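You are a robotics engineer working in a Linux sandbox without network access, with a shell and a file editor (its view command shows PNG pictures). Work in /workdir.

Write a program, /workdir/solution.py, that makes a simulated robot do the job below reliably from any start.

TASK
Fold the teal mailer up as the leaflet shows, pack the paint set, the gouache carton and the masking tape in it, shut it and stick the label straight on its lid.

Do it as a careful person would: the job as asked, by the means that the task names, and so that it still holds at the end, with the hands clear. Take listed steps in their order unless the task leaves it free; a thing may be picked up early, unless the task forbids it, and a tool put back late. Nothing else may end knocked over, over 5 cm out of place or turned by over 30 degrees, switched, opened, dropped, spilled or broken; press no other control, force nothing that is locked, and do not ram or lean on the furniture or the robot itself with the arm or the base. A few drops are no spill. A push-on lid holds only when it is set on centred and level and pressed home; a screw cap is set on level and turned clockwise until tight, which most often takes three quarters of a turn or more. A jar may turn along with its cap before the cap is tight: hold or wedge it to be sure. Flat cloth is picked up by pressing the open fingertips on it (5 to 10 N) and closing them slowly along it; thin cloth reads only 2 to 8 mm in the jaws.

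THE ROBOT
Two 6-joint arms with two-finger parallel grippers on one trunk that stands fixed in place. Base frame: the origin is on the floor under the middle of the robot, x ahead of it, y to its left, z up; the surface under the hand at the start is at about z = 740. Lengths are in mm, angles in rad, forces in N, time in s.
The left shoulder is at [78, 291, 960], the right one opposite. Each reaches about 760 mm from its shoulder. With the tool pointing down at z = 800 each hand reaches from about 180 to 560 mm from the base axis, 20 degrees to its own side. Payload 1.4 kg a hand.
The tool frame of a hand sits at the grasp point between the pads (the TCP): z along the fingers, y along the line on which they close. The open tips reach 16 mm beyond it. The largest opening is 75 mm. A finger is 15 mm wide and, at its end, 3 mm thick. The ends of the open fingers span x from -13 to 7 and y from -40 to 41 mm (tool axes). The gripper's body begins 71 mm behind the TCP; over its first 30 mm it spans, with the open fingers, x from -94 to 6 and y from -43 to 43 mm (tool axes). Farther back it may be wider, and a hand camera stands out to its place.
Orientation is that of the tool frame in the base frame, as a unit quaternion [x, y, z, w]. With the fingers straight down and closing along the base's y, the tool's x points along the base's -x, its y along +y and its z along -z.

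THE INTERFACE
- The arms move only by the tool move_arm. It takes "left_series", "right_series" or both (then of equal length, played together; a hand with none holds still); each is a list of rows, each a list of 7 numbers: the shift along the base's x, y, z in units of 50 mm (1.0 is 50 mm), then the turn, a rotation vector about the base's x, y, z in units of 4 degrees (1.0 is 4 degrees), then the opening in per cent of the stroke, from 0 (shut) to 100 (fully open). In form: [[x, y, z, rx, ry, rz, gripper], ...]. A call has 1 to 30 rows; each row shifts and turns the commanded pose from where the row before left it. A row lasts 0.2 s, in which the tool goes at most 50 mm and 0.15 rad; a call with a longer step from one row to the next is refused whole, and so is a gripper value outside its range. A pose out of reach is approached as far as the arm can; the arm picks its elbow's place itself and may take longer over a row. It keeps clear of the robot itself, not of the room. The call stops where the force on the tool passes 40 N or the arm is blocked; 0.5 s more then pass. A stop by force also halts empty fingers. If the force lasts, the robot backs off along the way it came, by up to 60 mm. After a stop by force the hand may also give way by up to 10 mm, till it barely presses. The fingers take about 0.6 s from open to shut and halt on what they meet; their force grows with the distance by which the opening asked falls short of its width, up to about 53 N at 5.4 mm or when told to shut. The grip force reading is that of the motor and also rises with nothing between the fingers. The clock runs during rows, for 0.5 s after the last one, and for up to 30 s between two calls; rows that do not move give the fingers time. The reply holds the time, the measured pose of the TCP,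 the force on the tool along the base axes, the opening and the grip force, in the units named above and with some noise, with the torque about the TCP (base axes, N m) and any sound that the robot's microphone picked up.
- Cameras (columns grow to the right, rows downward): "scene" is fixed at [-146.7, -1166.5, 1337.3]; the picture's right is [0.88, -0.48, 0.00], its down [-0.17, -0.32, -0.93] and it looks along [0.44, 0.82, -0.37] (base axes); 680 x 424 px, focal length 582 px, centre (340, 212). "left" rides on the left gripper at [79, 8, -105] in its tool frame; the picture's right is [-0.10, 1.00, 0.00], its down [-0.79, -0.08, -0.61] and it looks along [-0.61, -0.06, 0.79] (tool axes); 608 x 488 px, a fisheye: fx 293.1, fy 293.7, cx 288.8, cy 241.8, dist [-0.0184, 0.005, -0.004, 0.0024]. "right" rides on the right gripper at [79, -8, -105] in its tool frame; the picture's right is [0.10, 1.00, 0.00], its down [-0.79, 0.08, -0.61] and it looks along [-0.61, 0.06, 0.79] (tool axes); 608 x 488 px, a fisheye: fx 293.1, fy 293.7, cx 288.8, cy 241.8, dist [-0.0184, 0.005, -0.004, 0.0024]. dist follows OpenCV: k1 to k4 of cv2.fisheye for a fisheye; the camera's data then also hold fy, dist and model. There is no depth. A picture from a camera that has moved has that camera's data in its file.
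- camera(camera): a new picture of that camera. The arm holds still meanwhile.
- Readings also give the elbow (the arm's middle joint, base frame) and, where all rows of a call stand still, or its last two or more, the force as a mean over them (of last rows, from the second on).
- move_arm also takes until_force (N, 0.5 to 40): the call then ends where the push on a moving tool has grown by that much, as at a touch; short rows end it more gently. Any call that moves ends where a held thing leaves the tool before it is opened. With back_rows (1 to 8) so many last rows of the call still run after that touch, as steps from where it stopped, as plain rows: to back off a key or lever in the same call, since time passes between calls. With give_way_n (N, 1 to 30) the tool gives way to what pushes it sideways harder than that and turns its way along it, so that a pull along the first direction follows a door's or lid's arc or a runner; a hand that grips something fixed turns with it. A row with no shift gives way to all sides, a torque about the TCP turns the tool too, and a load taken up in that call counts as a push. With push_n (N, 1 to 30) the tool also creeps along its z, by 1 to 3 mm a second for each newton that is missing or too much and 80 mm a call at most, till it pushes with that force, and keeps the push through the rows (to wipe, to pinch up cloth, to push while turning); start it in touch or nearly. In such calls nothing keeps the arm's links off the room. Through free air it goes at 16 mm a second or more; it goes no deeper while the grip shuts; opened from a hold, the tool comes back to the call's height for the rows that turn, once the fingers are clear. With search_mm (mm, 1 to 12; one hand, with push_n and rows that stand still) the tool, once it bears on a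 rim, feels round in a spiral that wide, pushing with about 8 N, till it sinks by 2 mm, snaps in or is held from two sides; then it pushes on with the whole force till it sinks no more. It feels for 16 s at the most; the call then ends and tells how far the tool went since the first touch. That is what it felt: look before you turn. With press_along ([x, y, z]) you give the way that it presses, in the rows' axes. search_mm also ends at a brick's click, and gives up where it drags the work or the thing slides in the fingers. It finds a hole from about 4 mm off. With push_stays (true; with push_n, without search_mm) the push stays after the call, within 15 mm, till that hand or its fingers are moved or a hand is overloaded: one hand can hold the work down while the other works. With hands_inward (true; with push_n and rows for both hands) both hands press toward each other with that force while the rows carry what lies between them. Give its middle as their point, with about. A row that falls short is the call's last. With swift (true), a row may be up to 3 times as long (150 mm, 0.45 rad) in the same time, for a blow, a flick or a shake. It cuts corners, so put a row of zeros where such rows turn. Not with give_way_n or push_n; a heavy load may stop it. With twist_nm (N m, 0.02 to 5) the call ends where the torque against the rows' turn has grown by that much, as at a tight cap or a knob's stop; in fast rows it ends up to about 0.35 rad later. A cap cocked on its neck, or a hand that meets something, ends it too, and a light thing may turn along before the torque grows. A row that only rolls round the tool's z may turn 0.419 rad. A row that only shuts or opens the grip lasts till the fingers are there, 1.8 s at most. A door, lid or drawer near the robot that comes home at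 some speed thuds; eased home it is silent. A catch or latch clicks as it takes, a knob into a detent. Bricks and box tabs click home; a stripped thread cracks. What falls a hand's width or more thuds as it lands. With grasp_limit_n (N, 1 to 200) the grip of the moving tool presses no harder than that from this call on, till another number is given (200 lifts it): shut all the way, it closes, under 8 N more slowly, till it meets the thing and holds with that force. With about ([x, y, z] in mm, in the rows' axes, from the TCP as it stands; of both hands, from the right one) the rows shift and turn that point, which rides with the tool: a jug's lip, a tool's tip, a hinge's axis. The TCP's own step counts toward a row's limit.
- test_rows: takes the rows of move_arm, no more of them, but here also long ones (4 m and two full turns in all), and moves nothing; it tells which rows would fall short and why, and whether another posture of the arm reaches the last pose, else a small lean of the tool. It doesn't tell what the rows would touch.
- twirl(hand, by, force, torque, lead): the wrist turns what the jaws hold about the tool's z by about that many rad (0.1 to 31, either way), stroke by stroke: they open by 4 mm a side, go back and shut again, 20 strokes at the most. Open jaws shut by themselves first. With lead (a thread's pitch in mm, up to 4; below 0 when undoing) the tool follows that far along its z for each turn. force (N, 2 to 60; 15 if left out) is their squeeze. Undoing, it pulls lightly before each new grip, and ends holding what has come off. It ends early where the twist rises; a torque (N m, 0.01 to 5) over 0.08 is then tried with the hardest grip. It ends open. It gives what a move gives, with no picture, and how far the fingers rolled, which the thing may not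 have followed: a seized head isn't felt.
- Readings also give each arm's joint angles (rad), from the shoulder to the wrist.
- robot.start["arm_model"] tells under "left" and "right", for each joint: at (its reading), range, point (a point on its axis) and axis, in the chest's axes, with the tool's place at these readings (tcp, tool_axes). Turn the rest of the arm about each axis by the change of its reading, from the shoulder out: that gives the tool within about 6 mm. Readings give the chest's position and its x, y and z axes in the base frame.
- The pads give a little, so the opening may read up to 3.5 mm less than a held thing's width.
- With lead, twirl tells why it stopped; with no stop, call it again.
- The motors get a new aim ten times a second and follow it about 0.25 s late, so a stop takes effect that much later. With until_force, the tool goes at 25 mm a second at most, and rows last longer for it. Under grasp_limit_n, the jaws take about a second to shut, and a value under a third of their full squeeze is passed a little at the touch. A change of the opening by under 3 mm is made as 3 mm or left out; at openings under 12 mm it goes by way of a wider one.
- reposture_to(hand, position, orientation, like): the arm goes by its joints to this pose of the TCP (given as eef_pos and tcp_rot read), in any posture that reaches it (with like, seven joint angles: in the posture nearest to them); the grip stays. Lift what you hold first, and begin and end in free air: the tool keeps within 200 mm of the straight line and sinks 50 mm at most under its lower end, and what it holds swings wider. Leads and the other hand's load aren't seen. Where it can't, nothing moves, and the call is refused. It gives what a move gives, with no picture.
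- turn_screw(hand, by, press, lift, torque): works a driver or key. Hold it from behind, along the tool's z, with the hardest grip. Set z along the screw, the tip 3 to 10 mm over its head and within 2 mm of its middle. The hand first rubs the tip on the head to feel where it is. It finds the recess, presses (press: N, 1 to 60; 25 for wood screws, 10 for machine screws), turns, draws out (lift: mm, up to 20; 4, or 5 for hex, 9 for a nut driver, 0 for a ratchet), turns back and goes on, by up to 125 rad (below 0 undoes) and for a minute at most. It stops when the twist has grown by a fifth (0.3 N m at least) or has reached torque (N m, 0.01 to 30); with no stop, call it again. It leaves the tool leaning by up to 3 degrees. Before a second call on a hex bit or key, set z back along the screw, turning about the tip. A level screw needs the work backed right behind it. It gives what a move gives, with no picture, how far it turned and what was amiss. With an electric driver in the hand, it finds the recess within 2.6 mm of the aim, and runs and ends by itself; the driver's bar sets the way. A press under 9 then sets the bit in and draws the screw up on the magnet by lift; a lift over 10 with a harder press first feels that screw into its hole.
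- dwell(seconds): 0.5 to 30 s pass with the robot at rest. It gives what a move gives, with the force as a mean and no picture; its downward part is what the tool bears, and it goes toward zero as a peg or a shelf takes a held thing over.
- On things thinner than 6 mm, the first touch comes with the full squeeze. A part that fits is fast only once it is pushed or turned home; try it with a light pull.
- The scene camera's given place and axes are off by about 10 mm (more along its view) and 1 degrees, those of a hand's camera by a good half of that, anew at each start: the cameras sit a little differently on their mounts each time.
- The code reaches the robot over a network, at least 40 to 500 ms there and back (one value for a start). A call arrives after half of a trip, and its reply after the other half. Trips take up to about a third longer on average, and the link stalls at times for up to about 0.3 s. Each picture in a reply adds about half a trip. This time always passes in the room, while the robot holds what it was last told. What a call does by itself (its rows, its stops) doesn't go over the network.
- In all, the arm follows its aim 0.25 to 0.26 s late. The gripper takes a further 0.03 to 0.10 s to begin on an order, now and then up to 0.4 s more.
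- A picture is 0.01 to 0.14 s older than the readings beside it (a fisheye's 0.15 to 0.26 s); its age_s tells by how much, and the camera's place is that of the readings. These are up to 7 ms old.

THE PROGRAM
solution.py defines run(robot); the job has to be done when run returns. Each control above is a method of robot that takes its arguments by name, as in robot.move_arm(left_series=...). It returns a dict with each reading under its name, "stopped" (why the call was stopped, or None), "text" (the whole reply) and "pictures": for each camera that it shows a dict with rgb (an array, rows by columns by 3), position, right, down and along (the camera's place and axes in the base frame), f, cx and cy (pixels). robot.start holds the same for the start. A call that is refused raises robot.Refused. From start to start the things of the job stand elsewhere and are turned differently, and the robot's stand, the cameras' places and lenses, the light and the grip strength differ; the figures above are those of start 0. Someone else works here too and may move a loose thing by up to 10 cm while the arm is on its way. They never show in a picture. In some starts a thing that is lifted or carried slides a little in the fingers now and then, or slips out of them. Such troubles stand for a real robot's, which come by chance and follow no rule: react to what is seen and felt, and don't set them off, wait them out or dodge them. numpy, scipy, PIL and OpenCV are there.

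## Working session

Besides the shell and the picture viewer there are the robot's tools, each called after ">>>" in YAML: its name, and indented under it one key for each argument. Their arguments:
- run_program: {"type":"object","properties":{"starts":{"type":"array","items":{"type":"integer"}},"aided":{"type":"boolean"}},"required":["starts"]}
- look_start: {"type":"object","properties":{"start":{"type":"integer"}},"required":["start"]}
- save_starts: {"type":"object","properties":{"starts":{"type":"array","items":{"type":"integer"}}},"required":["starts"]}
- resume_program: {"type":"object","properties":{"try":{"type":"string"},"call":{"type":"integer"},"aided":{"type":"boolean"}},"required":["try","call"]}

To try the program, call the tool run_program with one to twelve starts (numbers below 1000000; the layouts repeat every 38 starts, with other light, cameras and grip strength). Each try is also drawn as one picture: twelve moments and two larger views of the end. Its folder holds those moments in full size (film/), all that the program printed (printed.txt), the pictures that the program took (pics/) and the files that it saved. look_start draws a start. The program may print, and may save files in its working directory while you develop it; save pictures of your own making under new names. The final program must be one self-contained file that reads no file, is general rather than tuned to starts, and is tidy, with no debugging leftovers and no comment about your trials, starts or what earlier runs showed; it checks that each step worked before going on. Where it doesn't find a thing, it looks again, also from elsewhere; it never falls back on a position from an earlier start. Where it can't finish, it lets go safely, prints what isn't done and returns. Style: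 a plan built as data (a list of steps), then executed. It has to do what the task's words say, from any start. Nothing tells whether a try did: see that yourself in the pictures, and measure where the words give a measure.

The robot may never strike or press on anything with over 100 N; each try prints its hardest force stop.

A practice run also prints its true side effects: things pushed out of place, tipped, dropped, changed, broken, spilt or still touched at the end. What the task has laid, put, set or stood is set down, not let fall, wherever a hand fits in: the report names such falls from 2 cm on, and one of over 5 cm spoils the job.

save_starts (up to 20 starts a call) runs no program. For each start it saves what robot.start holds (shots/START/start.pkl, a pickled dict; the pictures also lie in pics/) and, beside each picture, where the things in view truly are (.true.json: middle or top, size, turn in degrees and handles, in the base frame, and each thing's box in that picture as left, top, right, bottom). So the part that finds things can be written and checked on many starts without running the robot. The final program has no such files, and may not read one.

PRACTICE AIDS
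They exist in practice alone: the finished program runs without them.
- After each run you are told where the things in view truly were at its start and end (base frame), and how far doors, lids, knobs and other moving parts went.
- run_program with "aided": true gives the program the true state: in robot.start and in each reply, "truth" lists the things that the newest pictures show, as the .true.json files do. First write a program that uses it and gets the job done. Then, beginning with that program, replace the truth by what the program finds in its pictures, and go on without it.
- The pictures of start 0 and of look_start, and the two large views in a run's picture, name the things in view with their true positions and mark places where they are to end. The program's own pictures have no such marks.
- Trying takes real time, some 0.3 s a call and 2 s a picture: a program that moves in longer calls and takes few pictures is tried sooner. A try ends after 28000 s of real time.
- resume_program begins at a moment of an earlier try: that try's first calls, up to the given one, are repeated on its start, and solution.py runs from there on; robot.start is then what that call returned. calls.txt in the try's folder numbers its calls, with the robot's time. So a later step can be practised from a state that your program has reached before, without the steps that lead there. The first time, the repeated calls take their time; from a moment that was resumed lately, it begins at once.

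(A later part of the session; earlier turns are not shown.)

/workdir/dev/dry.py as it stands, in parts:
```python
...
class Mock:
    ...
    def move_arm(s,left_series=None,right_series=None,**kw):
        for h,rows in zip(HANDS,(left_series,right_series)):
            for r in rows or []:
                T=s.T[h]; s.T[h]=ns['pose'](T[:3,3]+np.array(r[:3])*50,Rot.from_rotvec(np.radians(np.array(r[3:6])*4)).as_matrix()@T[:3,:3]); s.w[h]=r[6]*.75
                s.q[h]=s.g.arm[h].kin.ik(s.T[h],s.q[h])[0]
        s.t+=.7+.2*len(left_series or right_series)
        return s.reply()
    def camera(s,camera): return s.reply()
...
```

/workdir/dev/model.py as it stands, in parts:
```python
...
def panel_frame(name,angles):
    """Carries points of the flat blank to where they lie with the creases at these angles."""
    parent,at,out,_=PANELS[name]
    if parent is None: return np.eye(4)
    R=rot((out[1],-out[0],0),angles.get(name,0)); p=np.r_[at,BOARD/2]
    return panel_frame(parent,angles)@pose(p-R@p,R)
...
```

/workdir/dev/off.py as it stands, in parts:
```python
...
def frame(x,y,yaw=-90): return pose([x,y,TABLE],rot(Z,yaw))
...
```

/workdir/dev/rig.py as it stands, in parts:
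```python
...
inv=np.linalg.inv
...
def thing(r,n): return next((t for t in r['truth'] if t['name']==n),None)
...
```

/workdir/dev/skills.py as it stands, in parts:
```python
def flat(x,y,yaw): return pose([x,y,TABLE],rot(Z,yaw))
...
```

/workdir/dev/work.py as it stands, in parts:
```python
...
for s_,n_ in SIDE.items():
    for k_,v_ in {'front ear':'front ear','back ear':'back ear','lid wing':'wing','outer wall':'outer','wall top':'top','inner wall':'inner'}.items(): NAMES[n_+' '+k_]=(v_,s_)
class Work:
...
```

```bash
mkdir -p /workdir/v2; cd /workdir/v2; cat > c1.py <<'E'
"""Folds a roll-end mailer, packs it, shuts it and labels it.

Lengths are in mm, forces in N, joint angles in rad and all other angles in degrees.
The mailer's frame has its origin under the middle of the base, x to the right and y to the back wall.
"""
import math

import cv2
import numpy as np
from numpy.linalg import inv, norm
from scipy.optimize import least_squares
from scipy.spatial.transform import Rotation

TABLE = 740.0
X, Y, Z = np.eye(3)
ZERO = np.zeros(3)


class Trouble(Exception):
    """Something did not go as it should."""


# ---------------------------------------------------------------- geometry

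def unit(v):
    return np.asarray(v, float) / norm(v)


def sin(degrees):
    return math.sin(math.radians(degrees))


def cos(degrees):
    return math.cos(math.radians(degrees))


def bearing(degrees):
    return np.array([cos(degrees), sin(degrees), 0.0])


def wrap(degrees):
    return (degrees + 180) % 360 - 180


def from_rotvec(v):
    return cv2.Rodrigues(np.array(v, float))[0]


def to_rotvec(R):
    return cv2.Rodrigues(np.ascontiguousarray(R))[0].ravel()


def turn(axis, degrees):
    return from_rotvec(unit(axis) * math.radians(degrees))


def pose(p, R=np.eye(3)):
    T = np.eye(4)
    T[:3, :3], T[:3, 3] = R, p
    return T


def about(p, R):
    """The turn R about the point p."""
    return pose(p - R @ p, R)


def on_table(x, y, yaw):
    return pose([x, y, TABLE], turn(Z, yaw))


def yaw_of(T):
    return math.degrees(math.atan2(T[1, 0], T[0, 0]))


def apply(T, points):
    return np.asarray(points, float) @ T[:3, :3].T + T[:3, 3]


def shifted(T, d):
    return pose(T[:3, 3] + d, T[:3, :3])


def nudged(T, x):
    """T moved along its own axes by x[:3] and turned about them by x[3:6] degrees."""
    return T @ pose(x[:3], from_rotvec(np.radians(x[3:6])))


def difference(A, B):
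    """The shift and the rotation vector that take B to A."""
    return A[:3, 3] - B[:3, 3], to_rotvec(A[:3, :3] @ B[:3, :3].T)


def blend(A, B, t):
    d, w = difference(B, A)
    return pose(A[:3, 3] + d * t, from_rotvec(w * t) @ A[:3, :3])


def aim(toward, tilt, camera):
    """Tool axes: fingers down with the hand camera on one bearing, then tilted to point toward another."""
    x = bearing(camera)
    return turn(np.cross(bearing(toward), Z), tilt) @ np.c_[x, np.cross(-Z, x), -Z]


class Picture:
    """A picture with the lens and the pose of the camera that took it."""

    def __init__(self, data):
        self.rgb = data['rgb']
        self.focal = np.array([data['f'], data.get('fy', data['f'])])
        self.centre = np.array([data['cx'], data['cy']])
        self.fisheye = np.array(data['dist']) if data.get('model') == 'fisheye' else None
        axes = np.c_[data['right'], data['down'], data['along']]
        self.pose = pose(data['position'], Rotation.from_matrix(axes).as_matrix())

    def stretch(self, angle):
        return np.polyval(np.r_[self.fisheye[::-1], 1], np.minimum(angle ** 2, 2.5))

    def project(self, points, T=None):
        T = self.pose if T is None else T
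        p = (np.asarray(points, float) - T[:3, 3]) @ T[:3, :3]
        if self.fisheye is None:
            return p[..., :2] / np.maximum(p[..., 2:], 1.0) * self.focal + self.centre
        r = norm(p[..., :2], axis=-1, keepdims=True) + 1e-9
        angle = np.arctan2(r, p[..., 2:])
        return p[..., :2] / r * angle * self.stretch(angle) * self.focal + self.centre

    def on_level(self, pixels, z):
        """Where the rays through these pixels meet the height z."""
        x = (np.asarray(pixels, float) - self.centre) / self.focal
        angle = r = norm(x, axis=-1, keepdims=True) + 1e-9
        for _ in range(5):
            angle = np.arctan(r) if self.fisheye is None else r / self.stretch(angle)
        rays = np.concatenate([x / r * np.sin(angle), np.cos(angle)], -1) @ self.pose[:3, :3].T
        return self.pose[:3, 3] + rays * (z - self.pose[2, 3]) / rays[..., 2:]

    def sample(self, pixels):
        """Colours at a two-dimensional array of pixels; black outside the picture."""
        uv = np.asarray(pixels, np.float32)
        return cv2.remap(self.rgb.astype(np.float32), uv[..., 0], uv[..., 1], cv2.INTER_LINEAR)


E
cat > c2.py <<'E'
# ---------------------------------------------------------------- the arms

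JOINTS = [0, 1, 3, 4, 5, 6]                                     # the readings that belong to real joints
STIFFNESS = np.array([80, 80, 80, 10, 10, 10]) * 1000.0         # of the motors, N mm a radian
FLEX = np.array([0.14, 0.14, 0.14, 0.07, 0.07, 0.02])           # unread give, as a share of the motors' give
STICTION = np.radians([0.14, 0.33, 0.27, 0.25, 0.24, 0.16])     # how far a moving joint trails its command
TIP = np.array([-2.0, 0.0, 15.0])                               # the middle of the shut fingertips, tool axes
OPEN_TIPS = np.array([[5.5, -39.0, 15.0], [5.5, 39.6, 15.0]])   # their corners as the hand camera sees them open
OPEN = 75.0


class Arm:
    """One arm: its fitted kinematics, its latest readings and what it was last told."""

    def __init__(self, start, name):
        self.name, self.side = name, 1 if name == 'left' else -1
        model = start['arm_model'][name]
        chest = pose(start['chest position'], np.array(start['chest axes']).T)
        self.rest = np.array(model['at'])[JOINTS]
        self.limits = np.array(model['range'])[JOINTS].T
        self.points = apply(chest, model['point'])[JOINTS]
        self.axes = np.array([unit(chest[:3, :3] @ model['axis'][j]) for j in JOINTS])
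        self.tool = chest @ pose(model['tcp'], Rotation.from_matrix(np.array(model['tool_axes']).T).as_matrix())
        self.read(start)
        self.given_mount = inv(self.reading) @ Picture(start['pictures'][name]).pose
        self.trim, self.lead = np.zeros(6), np.zeros(6)
        self.point, self.grip = TIP, min(self.width, OPEN)
        self.forget_commands()
        self.adopt(np.zeros(18))

    def read(self, reply):
        axes = Rotation.from_quat(reply[self.name + '_tcp_rot']).as_matrix()
        self.reading = pose(reply[self.name + '_eef_pos'], axes)
        self.q = np.array(reply[self.name + '_joint angles'])[JOINTS]
        self.width = reply[self.name + '_grip_width']

    def forget_commands(self):
        self.sent, self.target = self.reading, self.q
        self.push, self.bend = ZERO, np.zeros(6)

    def adopt(self, fit):
        """Takes on joint offsets (6), a shift and a turn of the whole arm (6) and of its camera (6)."""
        self.fit, self.offsets = fit, np.radians(fit[:6])
        self.stand = shifted(about(self.points[0], from_rotvec(np.radians(fit[9:12]))), fit[6:9])
        self.mount = nudged(self.given_mount, fit[12:])

    def nominal(self, q):
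        """The tool pose, joint points and joint axes that the controller reckons with."""
        T, points, axes = np.eye(4), [], []
        for point, axis, angle in zip(self.points, self.axes, q - self.rest):
            points.append(apply(T, point))
            axes.append(T[:3, :3] @ axis)
            T = T @ about(point, from_rotvec(axis * angle))
        return T @ self.tool, np.array(points), np.array(axes)

    def actual(self, q):
        """The real tool pose at these readings, with the offsets and the sag, and its Jacobian."""
        T, points, axes = self.nominal(q)
        places = np.array([points[1:3].mean(0), points[2:4].mean(0), points[4], apply(T, [-35, 0, -110])])
        weights = np.array([12, 12, 4.4, 11]) * (np.array([1, 2, 3, 5]) >= np.arange(6)[:, None])
        moments = np.cross(weights @ places - weights.sum(1)[:, None] * points, -Z)
        T, points, axes = self.nominal(q + self.offsets + (moments * axes).sum(1) * FLEX / STIFFNESS)
        return self.stand @ T, np.r_[np.cross(axes, T[:3, 3] - points).T, axes.T]

    def solve(self, T, q, lever=200.0, margin=0.0):
        """Joint angles near q that bring the real tool to T, and the distance left."""
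        low, high = self.limits[0] + margin, self.limits[1] - margin
        scale = np.repeat([1, lever], 3)
        for _ in range(50):
            now, J = self.actual(q)
            error, J = np.concatenate(difference(T, now)) * scale, J * scale[:, None]
            if norm(error) < 0.05:
                break
            for _ in range(2):
                step = np.linalg.solve(J.T @ J + 25 * np.eye(6), J.T @ error)
                J = J * ~((q <= low) & (step < 0) | (q >= high) & (step > 0))
            if np.abs(step).max() < 1e-4:
                break
            q = np.clip(q + step * min(1, 0.4 / np.abs(step).max()), low, high)
        return q, norm(error)

    def reaches(self, T, margin=0.15):
        q, left = self.solve(T, self.rest, margin=margin)
        return left < 1 and q[2] > 0.55

    def loaded(self):
        """The joint readings with the give that the present load adds to them unread."""
        return self.q + FLEX * (self.q - self.target - self.bend)

    def now(self):
        return self.actual(self.loaded())[0]

    def goal(self):
        return self.actual(self.target)[0]

    def point_jacobian(self, q):
        T, J = self.actual(q)
        return J[:3] + np.cross(J[3:].T, T[:3, :3] @ self.point).T

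    def spring(self):
        """The stiffness at the working point, N a mm, in base axes."""
        J = self.point_jacobian(self.target)
        return inv(J * (1 + FLEX) / STIFFNESS @ J.T)

    def command(self, q, push):
        """The pose to ask for so that the joints end at q while the working point pushes with this force."""
        bend = self.point_jacobian(q).T @ push * (1 + FLEX) / STIFFNESS
        self.lead = np.clip(self.lead + (q + bend - self.target - self.bend) / 0.002, -1, 1)
        self.target, self.bend, self.push = q, bend, push
        return self.nominal(q + bend + self.trim + STICTION * self.lead)[0]

    def row(self, T, push):
        """One row of move_arm toward the real pose T."""
        q, left = self.solve(T, self.target)
        if left > 5:
            raise Trouble(f'the {self.name} hand cannot reach {T[:3, 3].round()}')
        d, w = difference(self.command(q, push), self.sent)
        if norm(d) < 0.1 and norm(w) < 1e-3:
            d = w = ZERO
        d, w = d * 49.5 / max(norm(d), 49.5), w * 0.148 / max(norm(w), 0.148)
        self.sent = pose(self.sent[:3, 3] + d, from_rotvec(w) @ self.sent[:3, :3])
        return [float(v) for v in (*d / 50, *np.degrees(w) / 4, 100 * self.grip / OPEN)]


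class Rig:
    """Both arms and the cameras."""

    def __init__(self, robot):
        self.robot = robot
        self.left, self.right = self.arms = [Arm(robot.start, name) for name in ('left', 'right')]

    def move(self, ways, step=30, rest=0, **options):
        """Plays ways {arm: [(pose, push), ...]} together, step mm a row, then stands for some rows."""
        stops = {arm: [(arm.goal(), arm.push)] + way for arm, way in ways.items()}
        dense = {arm: [] for arm in ways}
        for k in range(1, max(map(len, stops.values()))):
            legs = {arm: (way[min(k, len(way)) - 1], way[min(k, len(way) - 1)]) for arm, way in stops.items()}
            sizes = [[norm(v) / most for v, most in zip((*difference(B, A), g - f), (step, min(0.13, step / 120), 3))]
                     for (A, f), (B, g) in legs.values()]
            n = max(1, math.ceil(np.max(sizes) - 0.01))
            for arm, ((A, f), (B, g)) in legs.items():
                dense[arm] += [(blend(A, B, t), f + (g - f) * t) for t in np.arange(1, n + 1) / n]
        dense = {arm: way + way[-1:] * rest for arm, way in dense.items()}
        for first in range(0, max(map(len, dense.values())), 30):
            rows = {arm.name + '_series': [arm.row(*stop) for stop in way[first:first + 30]]
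                    for arm, way in dense.items()}
            self.send(rows, options)

    def send(self, rows, options):
        reply = self.robot.move_arm(**rows, **options)
        for arm in self.arms:
            arm.read(reply)
        if reply['stopped'] or 'out of reach' in reply['text']:
            for arm in self.arms:
                if reply['stopped'] or arm.name + ' hand out of reach' in reply['text']:
                    arm.forget_commands()
            raise Trouble(f"a move was cut short: {reply['stopped'] or 'out of reach'}")

    def travel(self, arm, poses):
        """Takes a free hand through these poses by its joints, as near to each as it gets."""
        way, q = [], arm.target
        for T in poses:
            goal = arm.solve(T, arm.rest, lever=40, margin=0.03)[0]
            d, w = difference(arm.actual(goal)[0], arm.actual(q)[0])
            n = math.ceil(max(norm(d) / 36, norm(w) / 0.11, np.abs(goal - q).max() / 0.15, 0.1))
            way += [(arm.actual(q + (goal - q) * t)[0], ZERO) for t in np.arange(1, n + 1) / n]
            q = goal
        self.move({arm: way}, step=42, rest=1)

    def look(self, arm):
        picture = Picture(self.robot.camera(camera=arm.name)['pictures'][arm.name])
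        picture.pose = arm.now() @ arm.mount
        return picture


class Hand:
    """An arm that works in the frame of a thing; with mirror -1 that frame's x is read the other way round."""

    def __init__(self, rig, arm, thing, mirror=1):
        self.rig, self.arm, self.thing = rig, arm, thing
        self.flip, self.flip_tool = np.diag([mirror, 1.0, 1.0]), np.diag([1.0, mirror, 1.0])
        self.work_with(TIP)

    def work_with(self, point):
        """Makes this point of the tool the one that places and pushes refer to."""
        self.point, self.arm.point = np.array(point, float), self.flip_tool @ point

    def axes(self):
        return self.thing.frame[:3, :3] @ self.flip

    def pose(self, p, R):
        return pose(self.thing.frame[:3, 3] + self.axes() @ (p - R @ self.point), self.axes() @ R @ self.flip_tool)

    def local(self, T):
        """The working point and the tool axes of a tool pose."""
        R = self.axes().T @ T[:3, :3] @ self.flip_tool
        return self.axes().T @ (T[:3, 3] - self.thing.frame[:3, 3]) + R @ self.point, R

    def tip(self):
        return self.local(self.arm.now())[0]

    def goal(self):
        return self.local(self.arm.goal())

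    def way(self, *stops):
        """Stops are (place, tool axes) or (place, tool axes, push)."""
        return {self.arm: [(self.pose(np.array(p, float), R), self.axes() @ (push[0] if push else ZERO))
                           for p, R, *push in stops]}

    def move(self, *stops, step=20, rest=0, grip=None, **options):
        if grip is not None:
            self.arm.grip = grip
        self.rig.move(self.way(*stops), step, rest, **options)

    def push(self, force, **options):
        self.move((*self.goal(), np.array(force, float)), **{'rest': 1, **options})

    def go(self, p, R, over=0, back=30, grip=None):
        """Rises to a height, crosses over, and comes in along the fingers."""
        if grip is not None:
            self.arm.grip = grip
        start, near = self.arm.goal(), self.pose(p - R[:, 2] * back, R)
        z = max(start[2, 3], near[2, 3], TABLE + over)
        self.rig.travel(self.arm, [shifted(T, Z * (z - T[2, 3])) for T in (start, near)] + [near])
        if back:
            self.move((p, R), step=12, rest=1)

    def withdraw(self, distance):
        """Eases off and backs out along the fingers."""
        p, R = self.goal()
        self.move((p, R), (p - R[:, 2] * distance, R), step=15)

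    def spring(self):
        return self.axes().T @ self.arm.spring() @ self.axes()


E
cat > c3.py <<'E'
# ---------------------------------------------------------------- the mailer

BOARD = 3.0
SIDES = (1, -1)


def die_cut():
    """name: (parent, a point of the crease, the way from the crease to the free edge, outline), lying flat."""
    def whole(half):
        return half + [(-x, y) for x, y in half[::-1]]

    notch = [(5.5, -101.6), (9.5, -105.5), (10.9, -111)]
    panels = {
        'base': (None, None, None, whole([(93.2, -56.5), (93.2, 56.5)])),
        'front': ('base', (0, -56.5), (0, -1), whole(notch + [(89.9, -111), (89.9, -56.5)])),
        'back': ('base', (0, 56.5), (0, 1), whole([(89.9, 56.5), (89.9, 111.7)])),
        'lid': ('back', (0, 111.7), (0, 1), whole([(82, 111.7), (82, 221)])),
        'flap': ('lid', (0, 221), (0, 1), whole([(77, 221), (77, 248), (74.5, 258), (68.5, 264), (60, 267.5)])),
    }
    ear = [(89.9, 59), (137.7, 59), (141.9, 63.5), (141.9, 93.3), (117.5, 107.3), (89.9, 109.4)]
    wing = [(82, 113), (89.9, 115.5), (103, 123), (112, 133.5), (127.5, 159.5), (127.5, 198), (82, 213.5)]
    for s in SIDES:
        for name, parent, outline in (
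                ('front ear', 'front', [(x, -y) for x, y in ear]), ('back ear', 'back', ear), ('wing', 'lid', wing),
                ('outer', 'base', [(93.2, -57), (148.3, -57), (148.3, 57), (93.2, 57)]),
                ('top', ('outer', s), [(148.3, -53.8), (155.1, -53.8), (155.1, 53.8), (148.3, 53.8)]),
                ('inner', ('top', s), [(155.1, -53.8), (208, -50.4), (208, 50.4), (155.1, 53.8)])):
            panels[name, s] = (parent, (s * outline[0][0], 0), (s, 0), [(s * x, y) for x, y in outline])
    return panels


PANELS = die_cut()


def panel_pose(name, angles):
    """Carries points of the flat blank to where they lie with the creases at these angles."""
    parent, point, out, _ = PANELS[name]
    if parent is None:
        return np.eye(4)
    crease = about(np.r_[point, BOARD / 2], turn((out[1], -out[0], 0), angles.get(name, 0)))
    return panel_pose(parent, angles) @ crease


def rim(outline, step=6.0):
    """Points round an outline, and for each the way on and whether it lies well inside a straight edge."""
    points, ways, plain = [], [], []
    for a, b in zip(np.array(outline, float), np.roll(outline, -1, 0)):
        n = math.ceil(norm(b - a) / step)
        points += [np.r_[a + (b - a) * k / n, 0] for k in range(n)]
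        ways += [np.r_[unit(b - a), 0]] * n
        plain += [False] + [True] * (n - 1)
    return np.array(points), np.array(ways), np.array(plain)


RIMS = {name: rim(panel[3]) for name, panel in PANELS.items()}


def colours(rgb):
    """Which of these colours are the mailer's teal, and which the table's wood."""
    r, g, b = np.moveaxis(np.asarray(rgb, np.float32), -1, 0)
    teal = ((g - r) / (g + r + 20) > 0.14) & (g > 0.72 * b)
    return teal, ((r - b) / (r + b + 20) > 0.06) & (r > 70)


def cover(picture, T, angles, zoom=1):
    """The part of a picture that the mailer covers, seen from the pose T in its frame."""
    mask = np.zeros(np.array(picture.rgb.shape[:2]) * zoom, np.uint8)
    for name, (points, _, _) in RIMS.items():
        P = panel_pose(name, angles)
        for z in np.linspace(0, BOARD, 1 + 2 * zoom):
            uv = (picture.project(apply(P, points + Z * z), T) + 0.5) * zoom - 0.5
            cv2.fillPoly(mask, [np.clip(uv * 16, -1e6, 1e6).round().astype(np.int32)], 1, shift=4)
    return mask


def silhouette(picture, T, angles):
    """Points of the panels that bound the mailer in a picture: {name: points}, their pixels and normals."""
    mask = cover(picture, T, angles, 2)

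    def covered(uv):
        u, v = np.clip((uv * 2 + 0.5).round().astype(int), 0, np.array(mask.shape[::-1]) - 1).T
        return mask[v, u] > 0

    found, pixels, normals = {}, [], []
    for name, (points, ways, plain) in RIMS.items():
        P, points, ways = panel_pose(name, angles), points[plain], ways[plain]
        low, high = (picture.project(apply(P, points + Z * z), T) for z in (0, BOARD))
        along = picture.project(apply(P, points + ways), T) - low
        normal = along[:, ::-1] * [1, -1] / (norm(along, axis=1, keepdims=True) + 1e-9)
        points, low, high, normal = np.r_[points, points], np.r_[low, low], np.r_[high, high], np.r_[normal, -normal]
        upper = ((high - low) * normal).sum(1, keepdims=True) > 0
        uv = np.where(upper, high, low)
        keep = covered(uv - 2.5 * normal) & ~covered(uv + 1.2 * normal) & ~covered(uv + 5 * normal)
        found[name] = (points + upper * Z * BOARD)[keep]
        pixels.append(uv[keep])
        normals.append(normal[keep])
    return found, np.concatenate(pixels), np.concatenate(normals)


def find_edges(picture, pixels, normals, reach):
    """How far along each normal teal gives way to the table, and whether it does."""
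    t = np.arange(-reach - 4, reach + 4.01, 0.5)
    rgb = picture.sample(pixels[:, None] + t[:, None] * normals[:, None])
    (teal, wood), red = colours(rgb), rgb[..., 0]
    k, rows = np.arange(8, len(t) - 8), np.arange(len(pixels))
    rise = red[:, k + 1] + red[:, k + 2] - red[:, k - 1] - red[:, k - 2]
    rise *= (teal[:, k - 8] | teal[:, k - 5]) & wood[:, k + 6] & (red[:, k + 6] > 1.4 * red[:, k - 6])
    rise *= 1 - 0.3 * np.abs(t[k]) / reach
    best = rise.argmax(1) + 8
    near = red[rows[:, None], best[:, None] + np.arange(-6, 7)]
    low, high = near[:, :5].min(1, keepdims=True), near[:, -2:].mean(1, keepdims=True)
    share = np.clip((near - low) / np.maximum(high - low, 1), 0, 1)
    return t[best] + 0.5 * (6.5 - share.sum(1)), rise.max(1) > 15


def fit_silhouette(pictures, frame, angles, free=(), slack=(1.0, 0.2), reaches=(24, 14, 8, 4, 2)):
    """Fits the mailer's frame and the free creases to pictures whose cameras may be off by slack (mm, degrees).

    Gives the frame, the angles, the cameras' poses in that frame and the number of edge points that agree.
    """
    spread = np.r_[30, 30, 8, [25] * len(free), np.tile(np.repeat(slack, 3), len(pictures))]
    x, errors = np.zeros(len(spread)), np.zeros(0)

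    def state(x):
        F = nudged(frame, [x[0], x[1], 0, 0, 0, x[2]])
        bent = {**angles, **{name: angles.get(name, 0) + d for name, d in zip(free, x[3:])}}
        return F, bent, [inv(F) @ nudged(p.pose, d) for p, d in zip(pictures, x[3 + len(free):].reshape(-1, 6))]

    for reach in reaches:
        _, bent, cameras = state(x)
        matches = []
        for picture, T in zip(pictures, cameras):
            points, pixels, normals = silhouette(picture, T, bent)
            offsets, good = find_edges(picture, pixels, normals, reach) if len(pixels) else (pixels[:, 0], [])
            matches.append((points, pixels + normals * offsets[:, None], normals, good))

        def misfit(x):
            _, bent, cameras = state(x)
            poses, out = {name: panel_pose(name, bent) for name in PANELS}, []
            for picture, T, (points, pixels, normals, good) in zip(pictures, cameras, matches):
                places = np.concatenate([apply(poses[name], p) for name, p in points.items()])
                out.append(((picture.project(places, T) - pixels) * normals).sum(1)[good])
            return np.concatenate(out)

        errors = misfit(x)
        if len(errors) < 12:
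            break
        J = np.array([(misfit(x + 0.05 * e) - errors) / 0.05 for e in np.eye(len(x))]).T
        for _ in range(6):
            scale = max(0.5, 1.5 * np.median(np.abs(errors)))
            W = J.T / (1 + (errors / (2 * scale)) ** 2) / 4
            step = -np.linalg.solve(W @ J + np.diag(spread ** -2.0), W @ errors + x / spread ** 2)
            x, errors = x + step, errors + J @ step
    return (*state(x), int((np.abs(errors) < 1).sum()))


def find_blank(picture):
    """The flat blank's frame as one picture suggests it, by matching its shape to a view from above."""
    cell = 6.0
    xs, ys = np.arange(-100, 950, cell), np.arange(-650, 650, cell)
    grid = np.stack([*np.meshgrid(xs, ys), np.full((len(ys), len(xs)), TABLE)], -1)
    teal, wood = colours(picture.sample(picture.project(grid)))
    votes, best = np.float32(teal) - np.float32(wood), (0, None)
    for yaw in range(0, 360, 4):
        shape = np.zeros((101, 101), np.float32)
        for points, _, _ in RIMS.values():
            cv2.fillPoly(shape, [((points @ turn(Z, yaw).T)[:, :2] / cell + 50).round().astype(np.int32)], 1)
        shape = 2 * shape - cv2.dilate(shape, np.ones((13, 13)))
        _, score, _, (i, j) = cv2.minMaxLoc(cv2.filter2D(votes, -1, shape, borderType=cv2.BORDER_CONSTANT))
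        best = max(best, (score, on_table(xs[i], ys[j], yaw)), key=lambda b: b[0])
    return best[1]


E
cat > lib.py <<'E'
import glob,pickle,json,sys,time
for _f in ('c1','c2','c3'): exec(open(f'/workdir/v2/{_f}.py').read())
np.set_printoptions(precision=1,suppress=True,linewidth=200)
def start(s): return pickle.load(open(f'/workdir/shots/{s}/start.pkl','rb'))
def truth(s):
    T={}
    for c in ('scene','left','right'):
        for t in json.load(open(f'/workdir/shots/{s}/pics/000_{c}.true.json'))['things']: T[t['name']]=t
    return T
def sheet(ims,n,fn='/tmp/m.png'):
    H=max(i.shape[0] for i in ims); W=max(i.shape[1] for i in ims)
    ims=[cv2.copyMakeBorder(np.ascontiguousarray(i),0,H-i.shape[0],0,W-i.shape[1],0) for i in ims]
    while len(ims)%n: ims.append(ims[0]*0)
    cv2.imwrite(fn,np.vstack([np.hstack(ims[i:i+n]) for i in range(0,len(ims),n)])[...,::-1])
E
cat > /tmp/a.py <<'E'
exec(open('/workdir/v2/lib.py').read())
t=time.time()
for s in range(38):
    st=start(s); m=truth(s)['teal mailer']; o=[]
    for h in ('left','right'):
        p=Picture(st['pictures'][h]); F=find_blank(p)
        F2,_,C,n=fit_silhouette([p],F,{},slack=(15,3),reaches=(30,20,12,6,3,2))
        E=on_table(*m['centre'][:2],m['yaw'])@C[0]; d,w=difference(E,p.pose)
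        o.append(f"{(F[:2,3]-m['centre'][:2]).round()} {wrap(yaw_of(F)-m['yaw']):.0f} n={n} {norm(d):.0f} {np.degrees(norm(w)):.1f}")
    print(s,*o,sep=' | ')
print(time.time()-t)
E
python3 /tmp/a.py
```

```text
0 | [ -4. -26.] 5 n=169 11 5.1 | [20. 10.] 1 n=154 12 3.6
1 | [  9. -19.] 2 n=185 9 1.6 | [ 9. 23.] 2 n=202 11 1.4
2 | [13. 18.] 0 n=150 11 2.3 | [-35.  18.] 0 n=189 15 5.4
3 | [ -2. -57.] 2 n=165 8 4.0 | [-8.  9.] 2 n=181 7 2.8
4 | [-20. -11.] -2 n=188 9 1.9 | [10. 25.] -2 n=195 12 2.3
5 | [ 7. 43.] 5 n=167 9 4.6 | [-5. -5.] 1 n=184 10 1.6
6 | [-54.  59.] -5 n=185 10 6.4 | [18.  5.] -1 n=179 13 3.4
7 | [38.  4.] 3 n=160 13 4.1 | [ 8. 16.] -1 n=181 6 2.1
8 | [ 5. -9.] -3 n=184 6 1.1 | [17. 15.] 1 n=199 10 2.7
9 | [-41.  16.] -8 n=187 7 7.3 | [-17. -44.] 0 n=196 18 8.0
10 | [28. -1.] -3 n=196 7 5.3 | [-2. 11.] 1 n=157 10 2.5
11 | [ 4. -9.] -1 n=189 10 2.7 | [-14.   3.] -1 n=189 6 1.4
12 | [-3. -7.] 0 n=201 1 1.7 | [ -3. -13.] -4 n=208 9 4.7
13 | [-14.  33.] -1 n=135 11 2.8 | [-2.  3.] 3 n=206 7 1.9
14 | [16. -8.] -2 n=186 6 1.6 | [-14.  -2.] 6 n=195 15 4.9
15 | [ 85. -49.] 8 n=171 6 4.6 | [-29. -13.] 8 n=185 13 6.8
16 | [17. -8.] -0 n=162 7 2.4 | [5. 4.] 4 n=174 17 4.1
17 | [-57.   0.] -5 n=148 9 4.2 | [ -3. -18.] -1 n=208 10 3.2
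18 | [-11.  -7.] 0 n=206 4 1.6 | [7. 5.] 0 n=188 8 2.0
19 | [  2. -15.] 2 n=134 11 2.0 | [ 2. -9.] -2 n=203 5 3.0
20 | [ 10. -19.] -3 n=176 17 3.8 | [16. -7.] -3 n=186 10 5.5
21 | [  3. -21.] 3 n=180 6 2.5 | [9. 9.] -1 n=205 16 2.3
22 | [  2. -28.] 2 n=182 9 3.2 | [-34.  20.] 2 n=157 16 4.3
23 | [14.  0.] 3 n=186 10 3.9 | [ 8. 24.] 3 n=184 7 4.9
24 | [ 3. -8.] 3 n=205 13 3.4 | [ 3. 10.] -1 n=174 17 2.5
25 | [ -4. -55.] -5 n=162 10 3.8 | [ 2. 17.] -1 n=187 21 3.2
26 | [-16. -17.] -1 n=148 6 2.5 | [20. 13.] -5 n=186 9 4.8
27 | [ -9. -17.] -4 n=170 7 3.6 | [ -9. -17.] -4 n=187 16 4.0
28 | [-20.   9.] -2 n=183 10 2.5 | [-8.  9.] 2 n=199 7 3.1
29 | [-8. 34.] 6 n=170 9 4.6 | [-2. -2.] 2 n=206 7 2.2
30 | [-11.  -2.] -1 n=178 3 1.8 | [  1. -14.] -1 n=204 5 1.9
31 | [-12.  -2.] -2 n=180 13 3.3 | [-6. 16.] 2 n=178 7 1.9
32 | [ 27. -33.] 0 n=159 13 2.0 | [21. 27.] -4 n=190 18 5.1
33 | [ 10. -22.] -4 n=153 4 3.0 | [-14.  -4.] 0 n=170 13 2.0
34 | [ 56. -37.] 1 n=128 12 2.9 | [-28. -31.] 1 n=146 7 4.0
35 | [-18.  -6.] -2 n=128 25 1.7 | [6. 6.] -2 n=175 7 1.6
36 | [ 0. -8.] 1 n=174 5 1.3 | [ 0. 16.] 5 n=202 11 4.4
37 | [17.  4.] 6 n=178 10 4.9 | [-7. -8.] 2 n=196 13 2.8
21.987484455108643
```

```bash
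cd /workdir; ls; ls v2 dev; wc -l v2/*.py; cat v2/c1.py
```

```text
__pycache__
dev
pics
runs
shots
solution.py
start0
v2
dev:
base.py
blank.py
dry.py
e1.py
e10.py
e11.py
e12.py
e13.py
e14.py
e15.py
e16.py
e17.py
e18.py
e19.py
e2.py
e20.py
e21.py
e22.py
e23.py
e24.py
e3.py
e4.py
e5.py
e6.py
e7.py
e8.py
e9.py
lib.py
m.sh
mk.sh
model.py
off.py
rig.py
skills.py
v.py
work.py

v2:
c1.py
c2.py
c3.py
lib.py
  142 v2/c1.py
  236 v2/c2.py
  173 v2/c3.py
   14 v2/lib.py
  565 total
"""Folds a roll-end mailer, packs it, shuts it and labels it.

Lengths are in mm, forces in N, joint angles in rad and all other angles in degrees.
The mailer's frame has its origin under the middle of the base, x to the right and y to the back wall.
"""
import math

import cv2
import numpy as np
from numpy.linalg import inv, norm
from scipy.optimize import least_squares
from scipy.spatial.transform import Rotation

TABLE = 740.0
X, Y, Z = np.eye(3)
ZERO = np.zeros(3)


class Trouble(Exception):
    """Something did not go as it should."""


# ---------------------------------------------------------------- geometry

def unit(v):
    return np.asarray(v, float) / norm(v)


def sin(degrees):
    return math.sin(math.radians(degrees))


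def cos(degrees):
    return math.cos(math.radians(degrees))


def bearing(degrees):
    return np.array([cos(degrees), sin(degrees), 0.0])


def wrap(degrees):
    return (degrees + 180) % 360 - 180


def from_rotvec(v):
    return cv2.Rodrigues(np.array(v, float))[0]


def to_rotvec(R):
    return cv2.Rodrigues(np.ascontiguousarray(R))[0].ravel()


def turn(axis, degrees):
    return from_rotvec(unit(axis) * math.radians(degrees))


def pose(p, R=np.eye(3)):
    T = np.eye(4)
    T[:3, :3], T[:3, 3] = R, p
    return T


def about(p, R):
    """The turn R about the point p."""
    return pose(p - R @ p, R)


def on_table(x, y, yaw):
    return pose([x, y, TABLE], turn(Z, yaw))


def yaw_of(T):
    return math.degrees(math.atan2(T[1, 0], T[0, 0]))


def apply(T, points):
    return np.asarray(points, float) @ T[:3, :3].T + T[:3, 3]


def shifted(T, d):
    return pose(T[:3, 3] + d, T[:3, :3])


def nudged(T, x):
    """T moved along its own axes by x[:3] and turned about them by x[3:6] degrees."""
    return T @ pose(x[:3], from_rotvec(np.radians(x[3:6])))


def difference(A, B):
    """The shift and the rotation vector that take B to A."""
    return A[:3, 3] - B[:3, 3], to_rotvec(A[:3, :3] @ B[:3, :3].T)


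def blend(A, B, t):
    d, w = difference(B, A)
    return pose(A[:3, 3] + d * t, from_rotvec(w * t) @ A[:3, :3])


def aim(toward, tilt, camera):
    """Tool axes: fingers down with the hand camera on one bearing, then tilted to point toward another."""
    x = bearing(camera)
    return turn(np.cross(bearing(toward), Z), tilt) @ np.c_[x, np.cross(-Z, x), -Z]


class Picture:
    """A picture with the lens and the pose of the camera that took it."""

    def __init__(self, data):
        self.rgb = data['rgb']
        self.focal = np.array([data['f'], data.get('fy', data['f'])])
        self.centre = np.array([data['cx'], data['cy']])
        self.fisheye = np.array(data['dist']) if data.get('model') == 'fisheye' else None
        axes = np.c_[data['right'], data['down'], data['along']]
        self.pose = pose(data['position'], Rotation.from_matrix(axes).as_matrix())

    def stretch(self, angle):
        return np.polyval(np.r_[self.fisheye[::-1], 1], np.minimum(angle ** 2, 2.5))

    def project(self, points, T=None):
        T = self.pose if T is None else T
        p = (np.asarray(points, float) - T[:3, 3]) @ T[:3, :3]
        if self.fisheye is None:
            return p[..., :2] / np.maximum(p[..., 2:], 1.0) * self.focal + self.centre
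        r = norm(p[..., :2], axis=-1, keepdims=True) + 1e-9
        angle = np.arctan2(r, p[..., 2:])
        return p[..., :2] / r * angle * self.stretch(angle) * self.focal + self.centre

    def on_level(self, pixels, z):
        """Where the rays through these pixels meet the height z."""
        x = (np.asarray(pixels, float) - self.centre) / self.focal
        angle = r = norm(x, axis=-1, keepdims=True) + 1e-9
        for _ in range(5):
            angle = np.arctan(r) if self.fisheye is None else r / self.stretch(angle)
        rays = np.concatenate([x / r * np.sin(angle), np.cos(angle)], -1) @ self.pose[:3, :3].T
        return self.pose[:3, 3] + rays * (z - self.pose[2, 3]) / rays[..., 2:]

    def sample(self, pixels):
        """Colours at a two-dimensional array of pixels; black outside the picture."""
        uv = np.asarray(pixels, np.float32)
        return cv2.remap(self.rgb.astype(np.float32), uv[..., 0], uv[..., 1], cv2.INTER_LINEAR)
```

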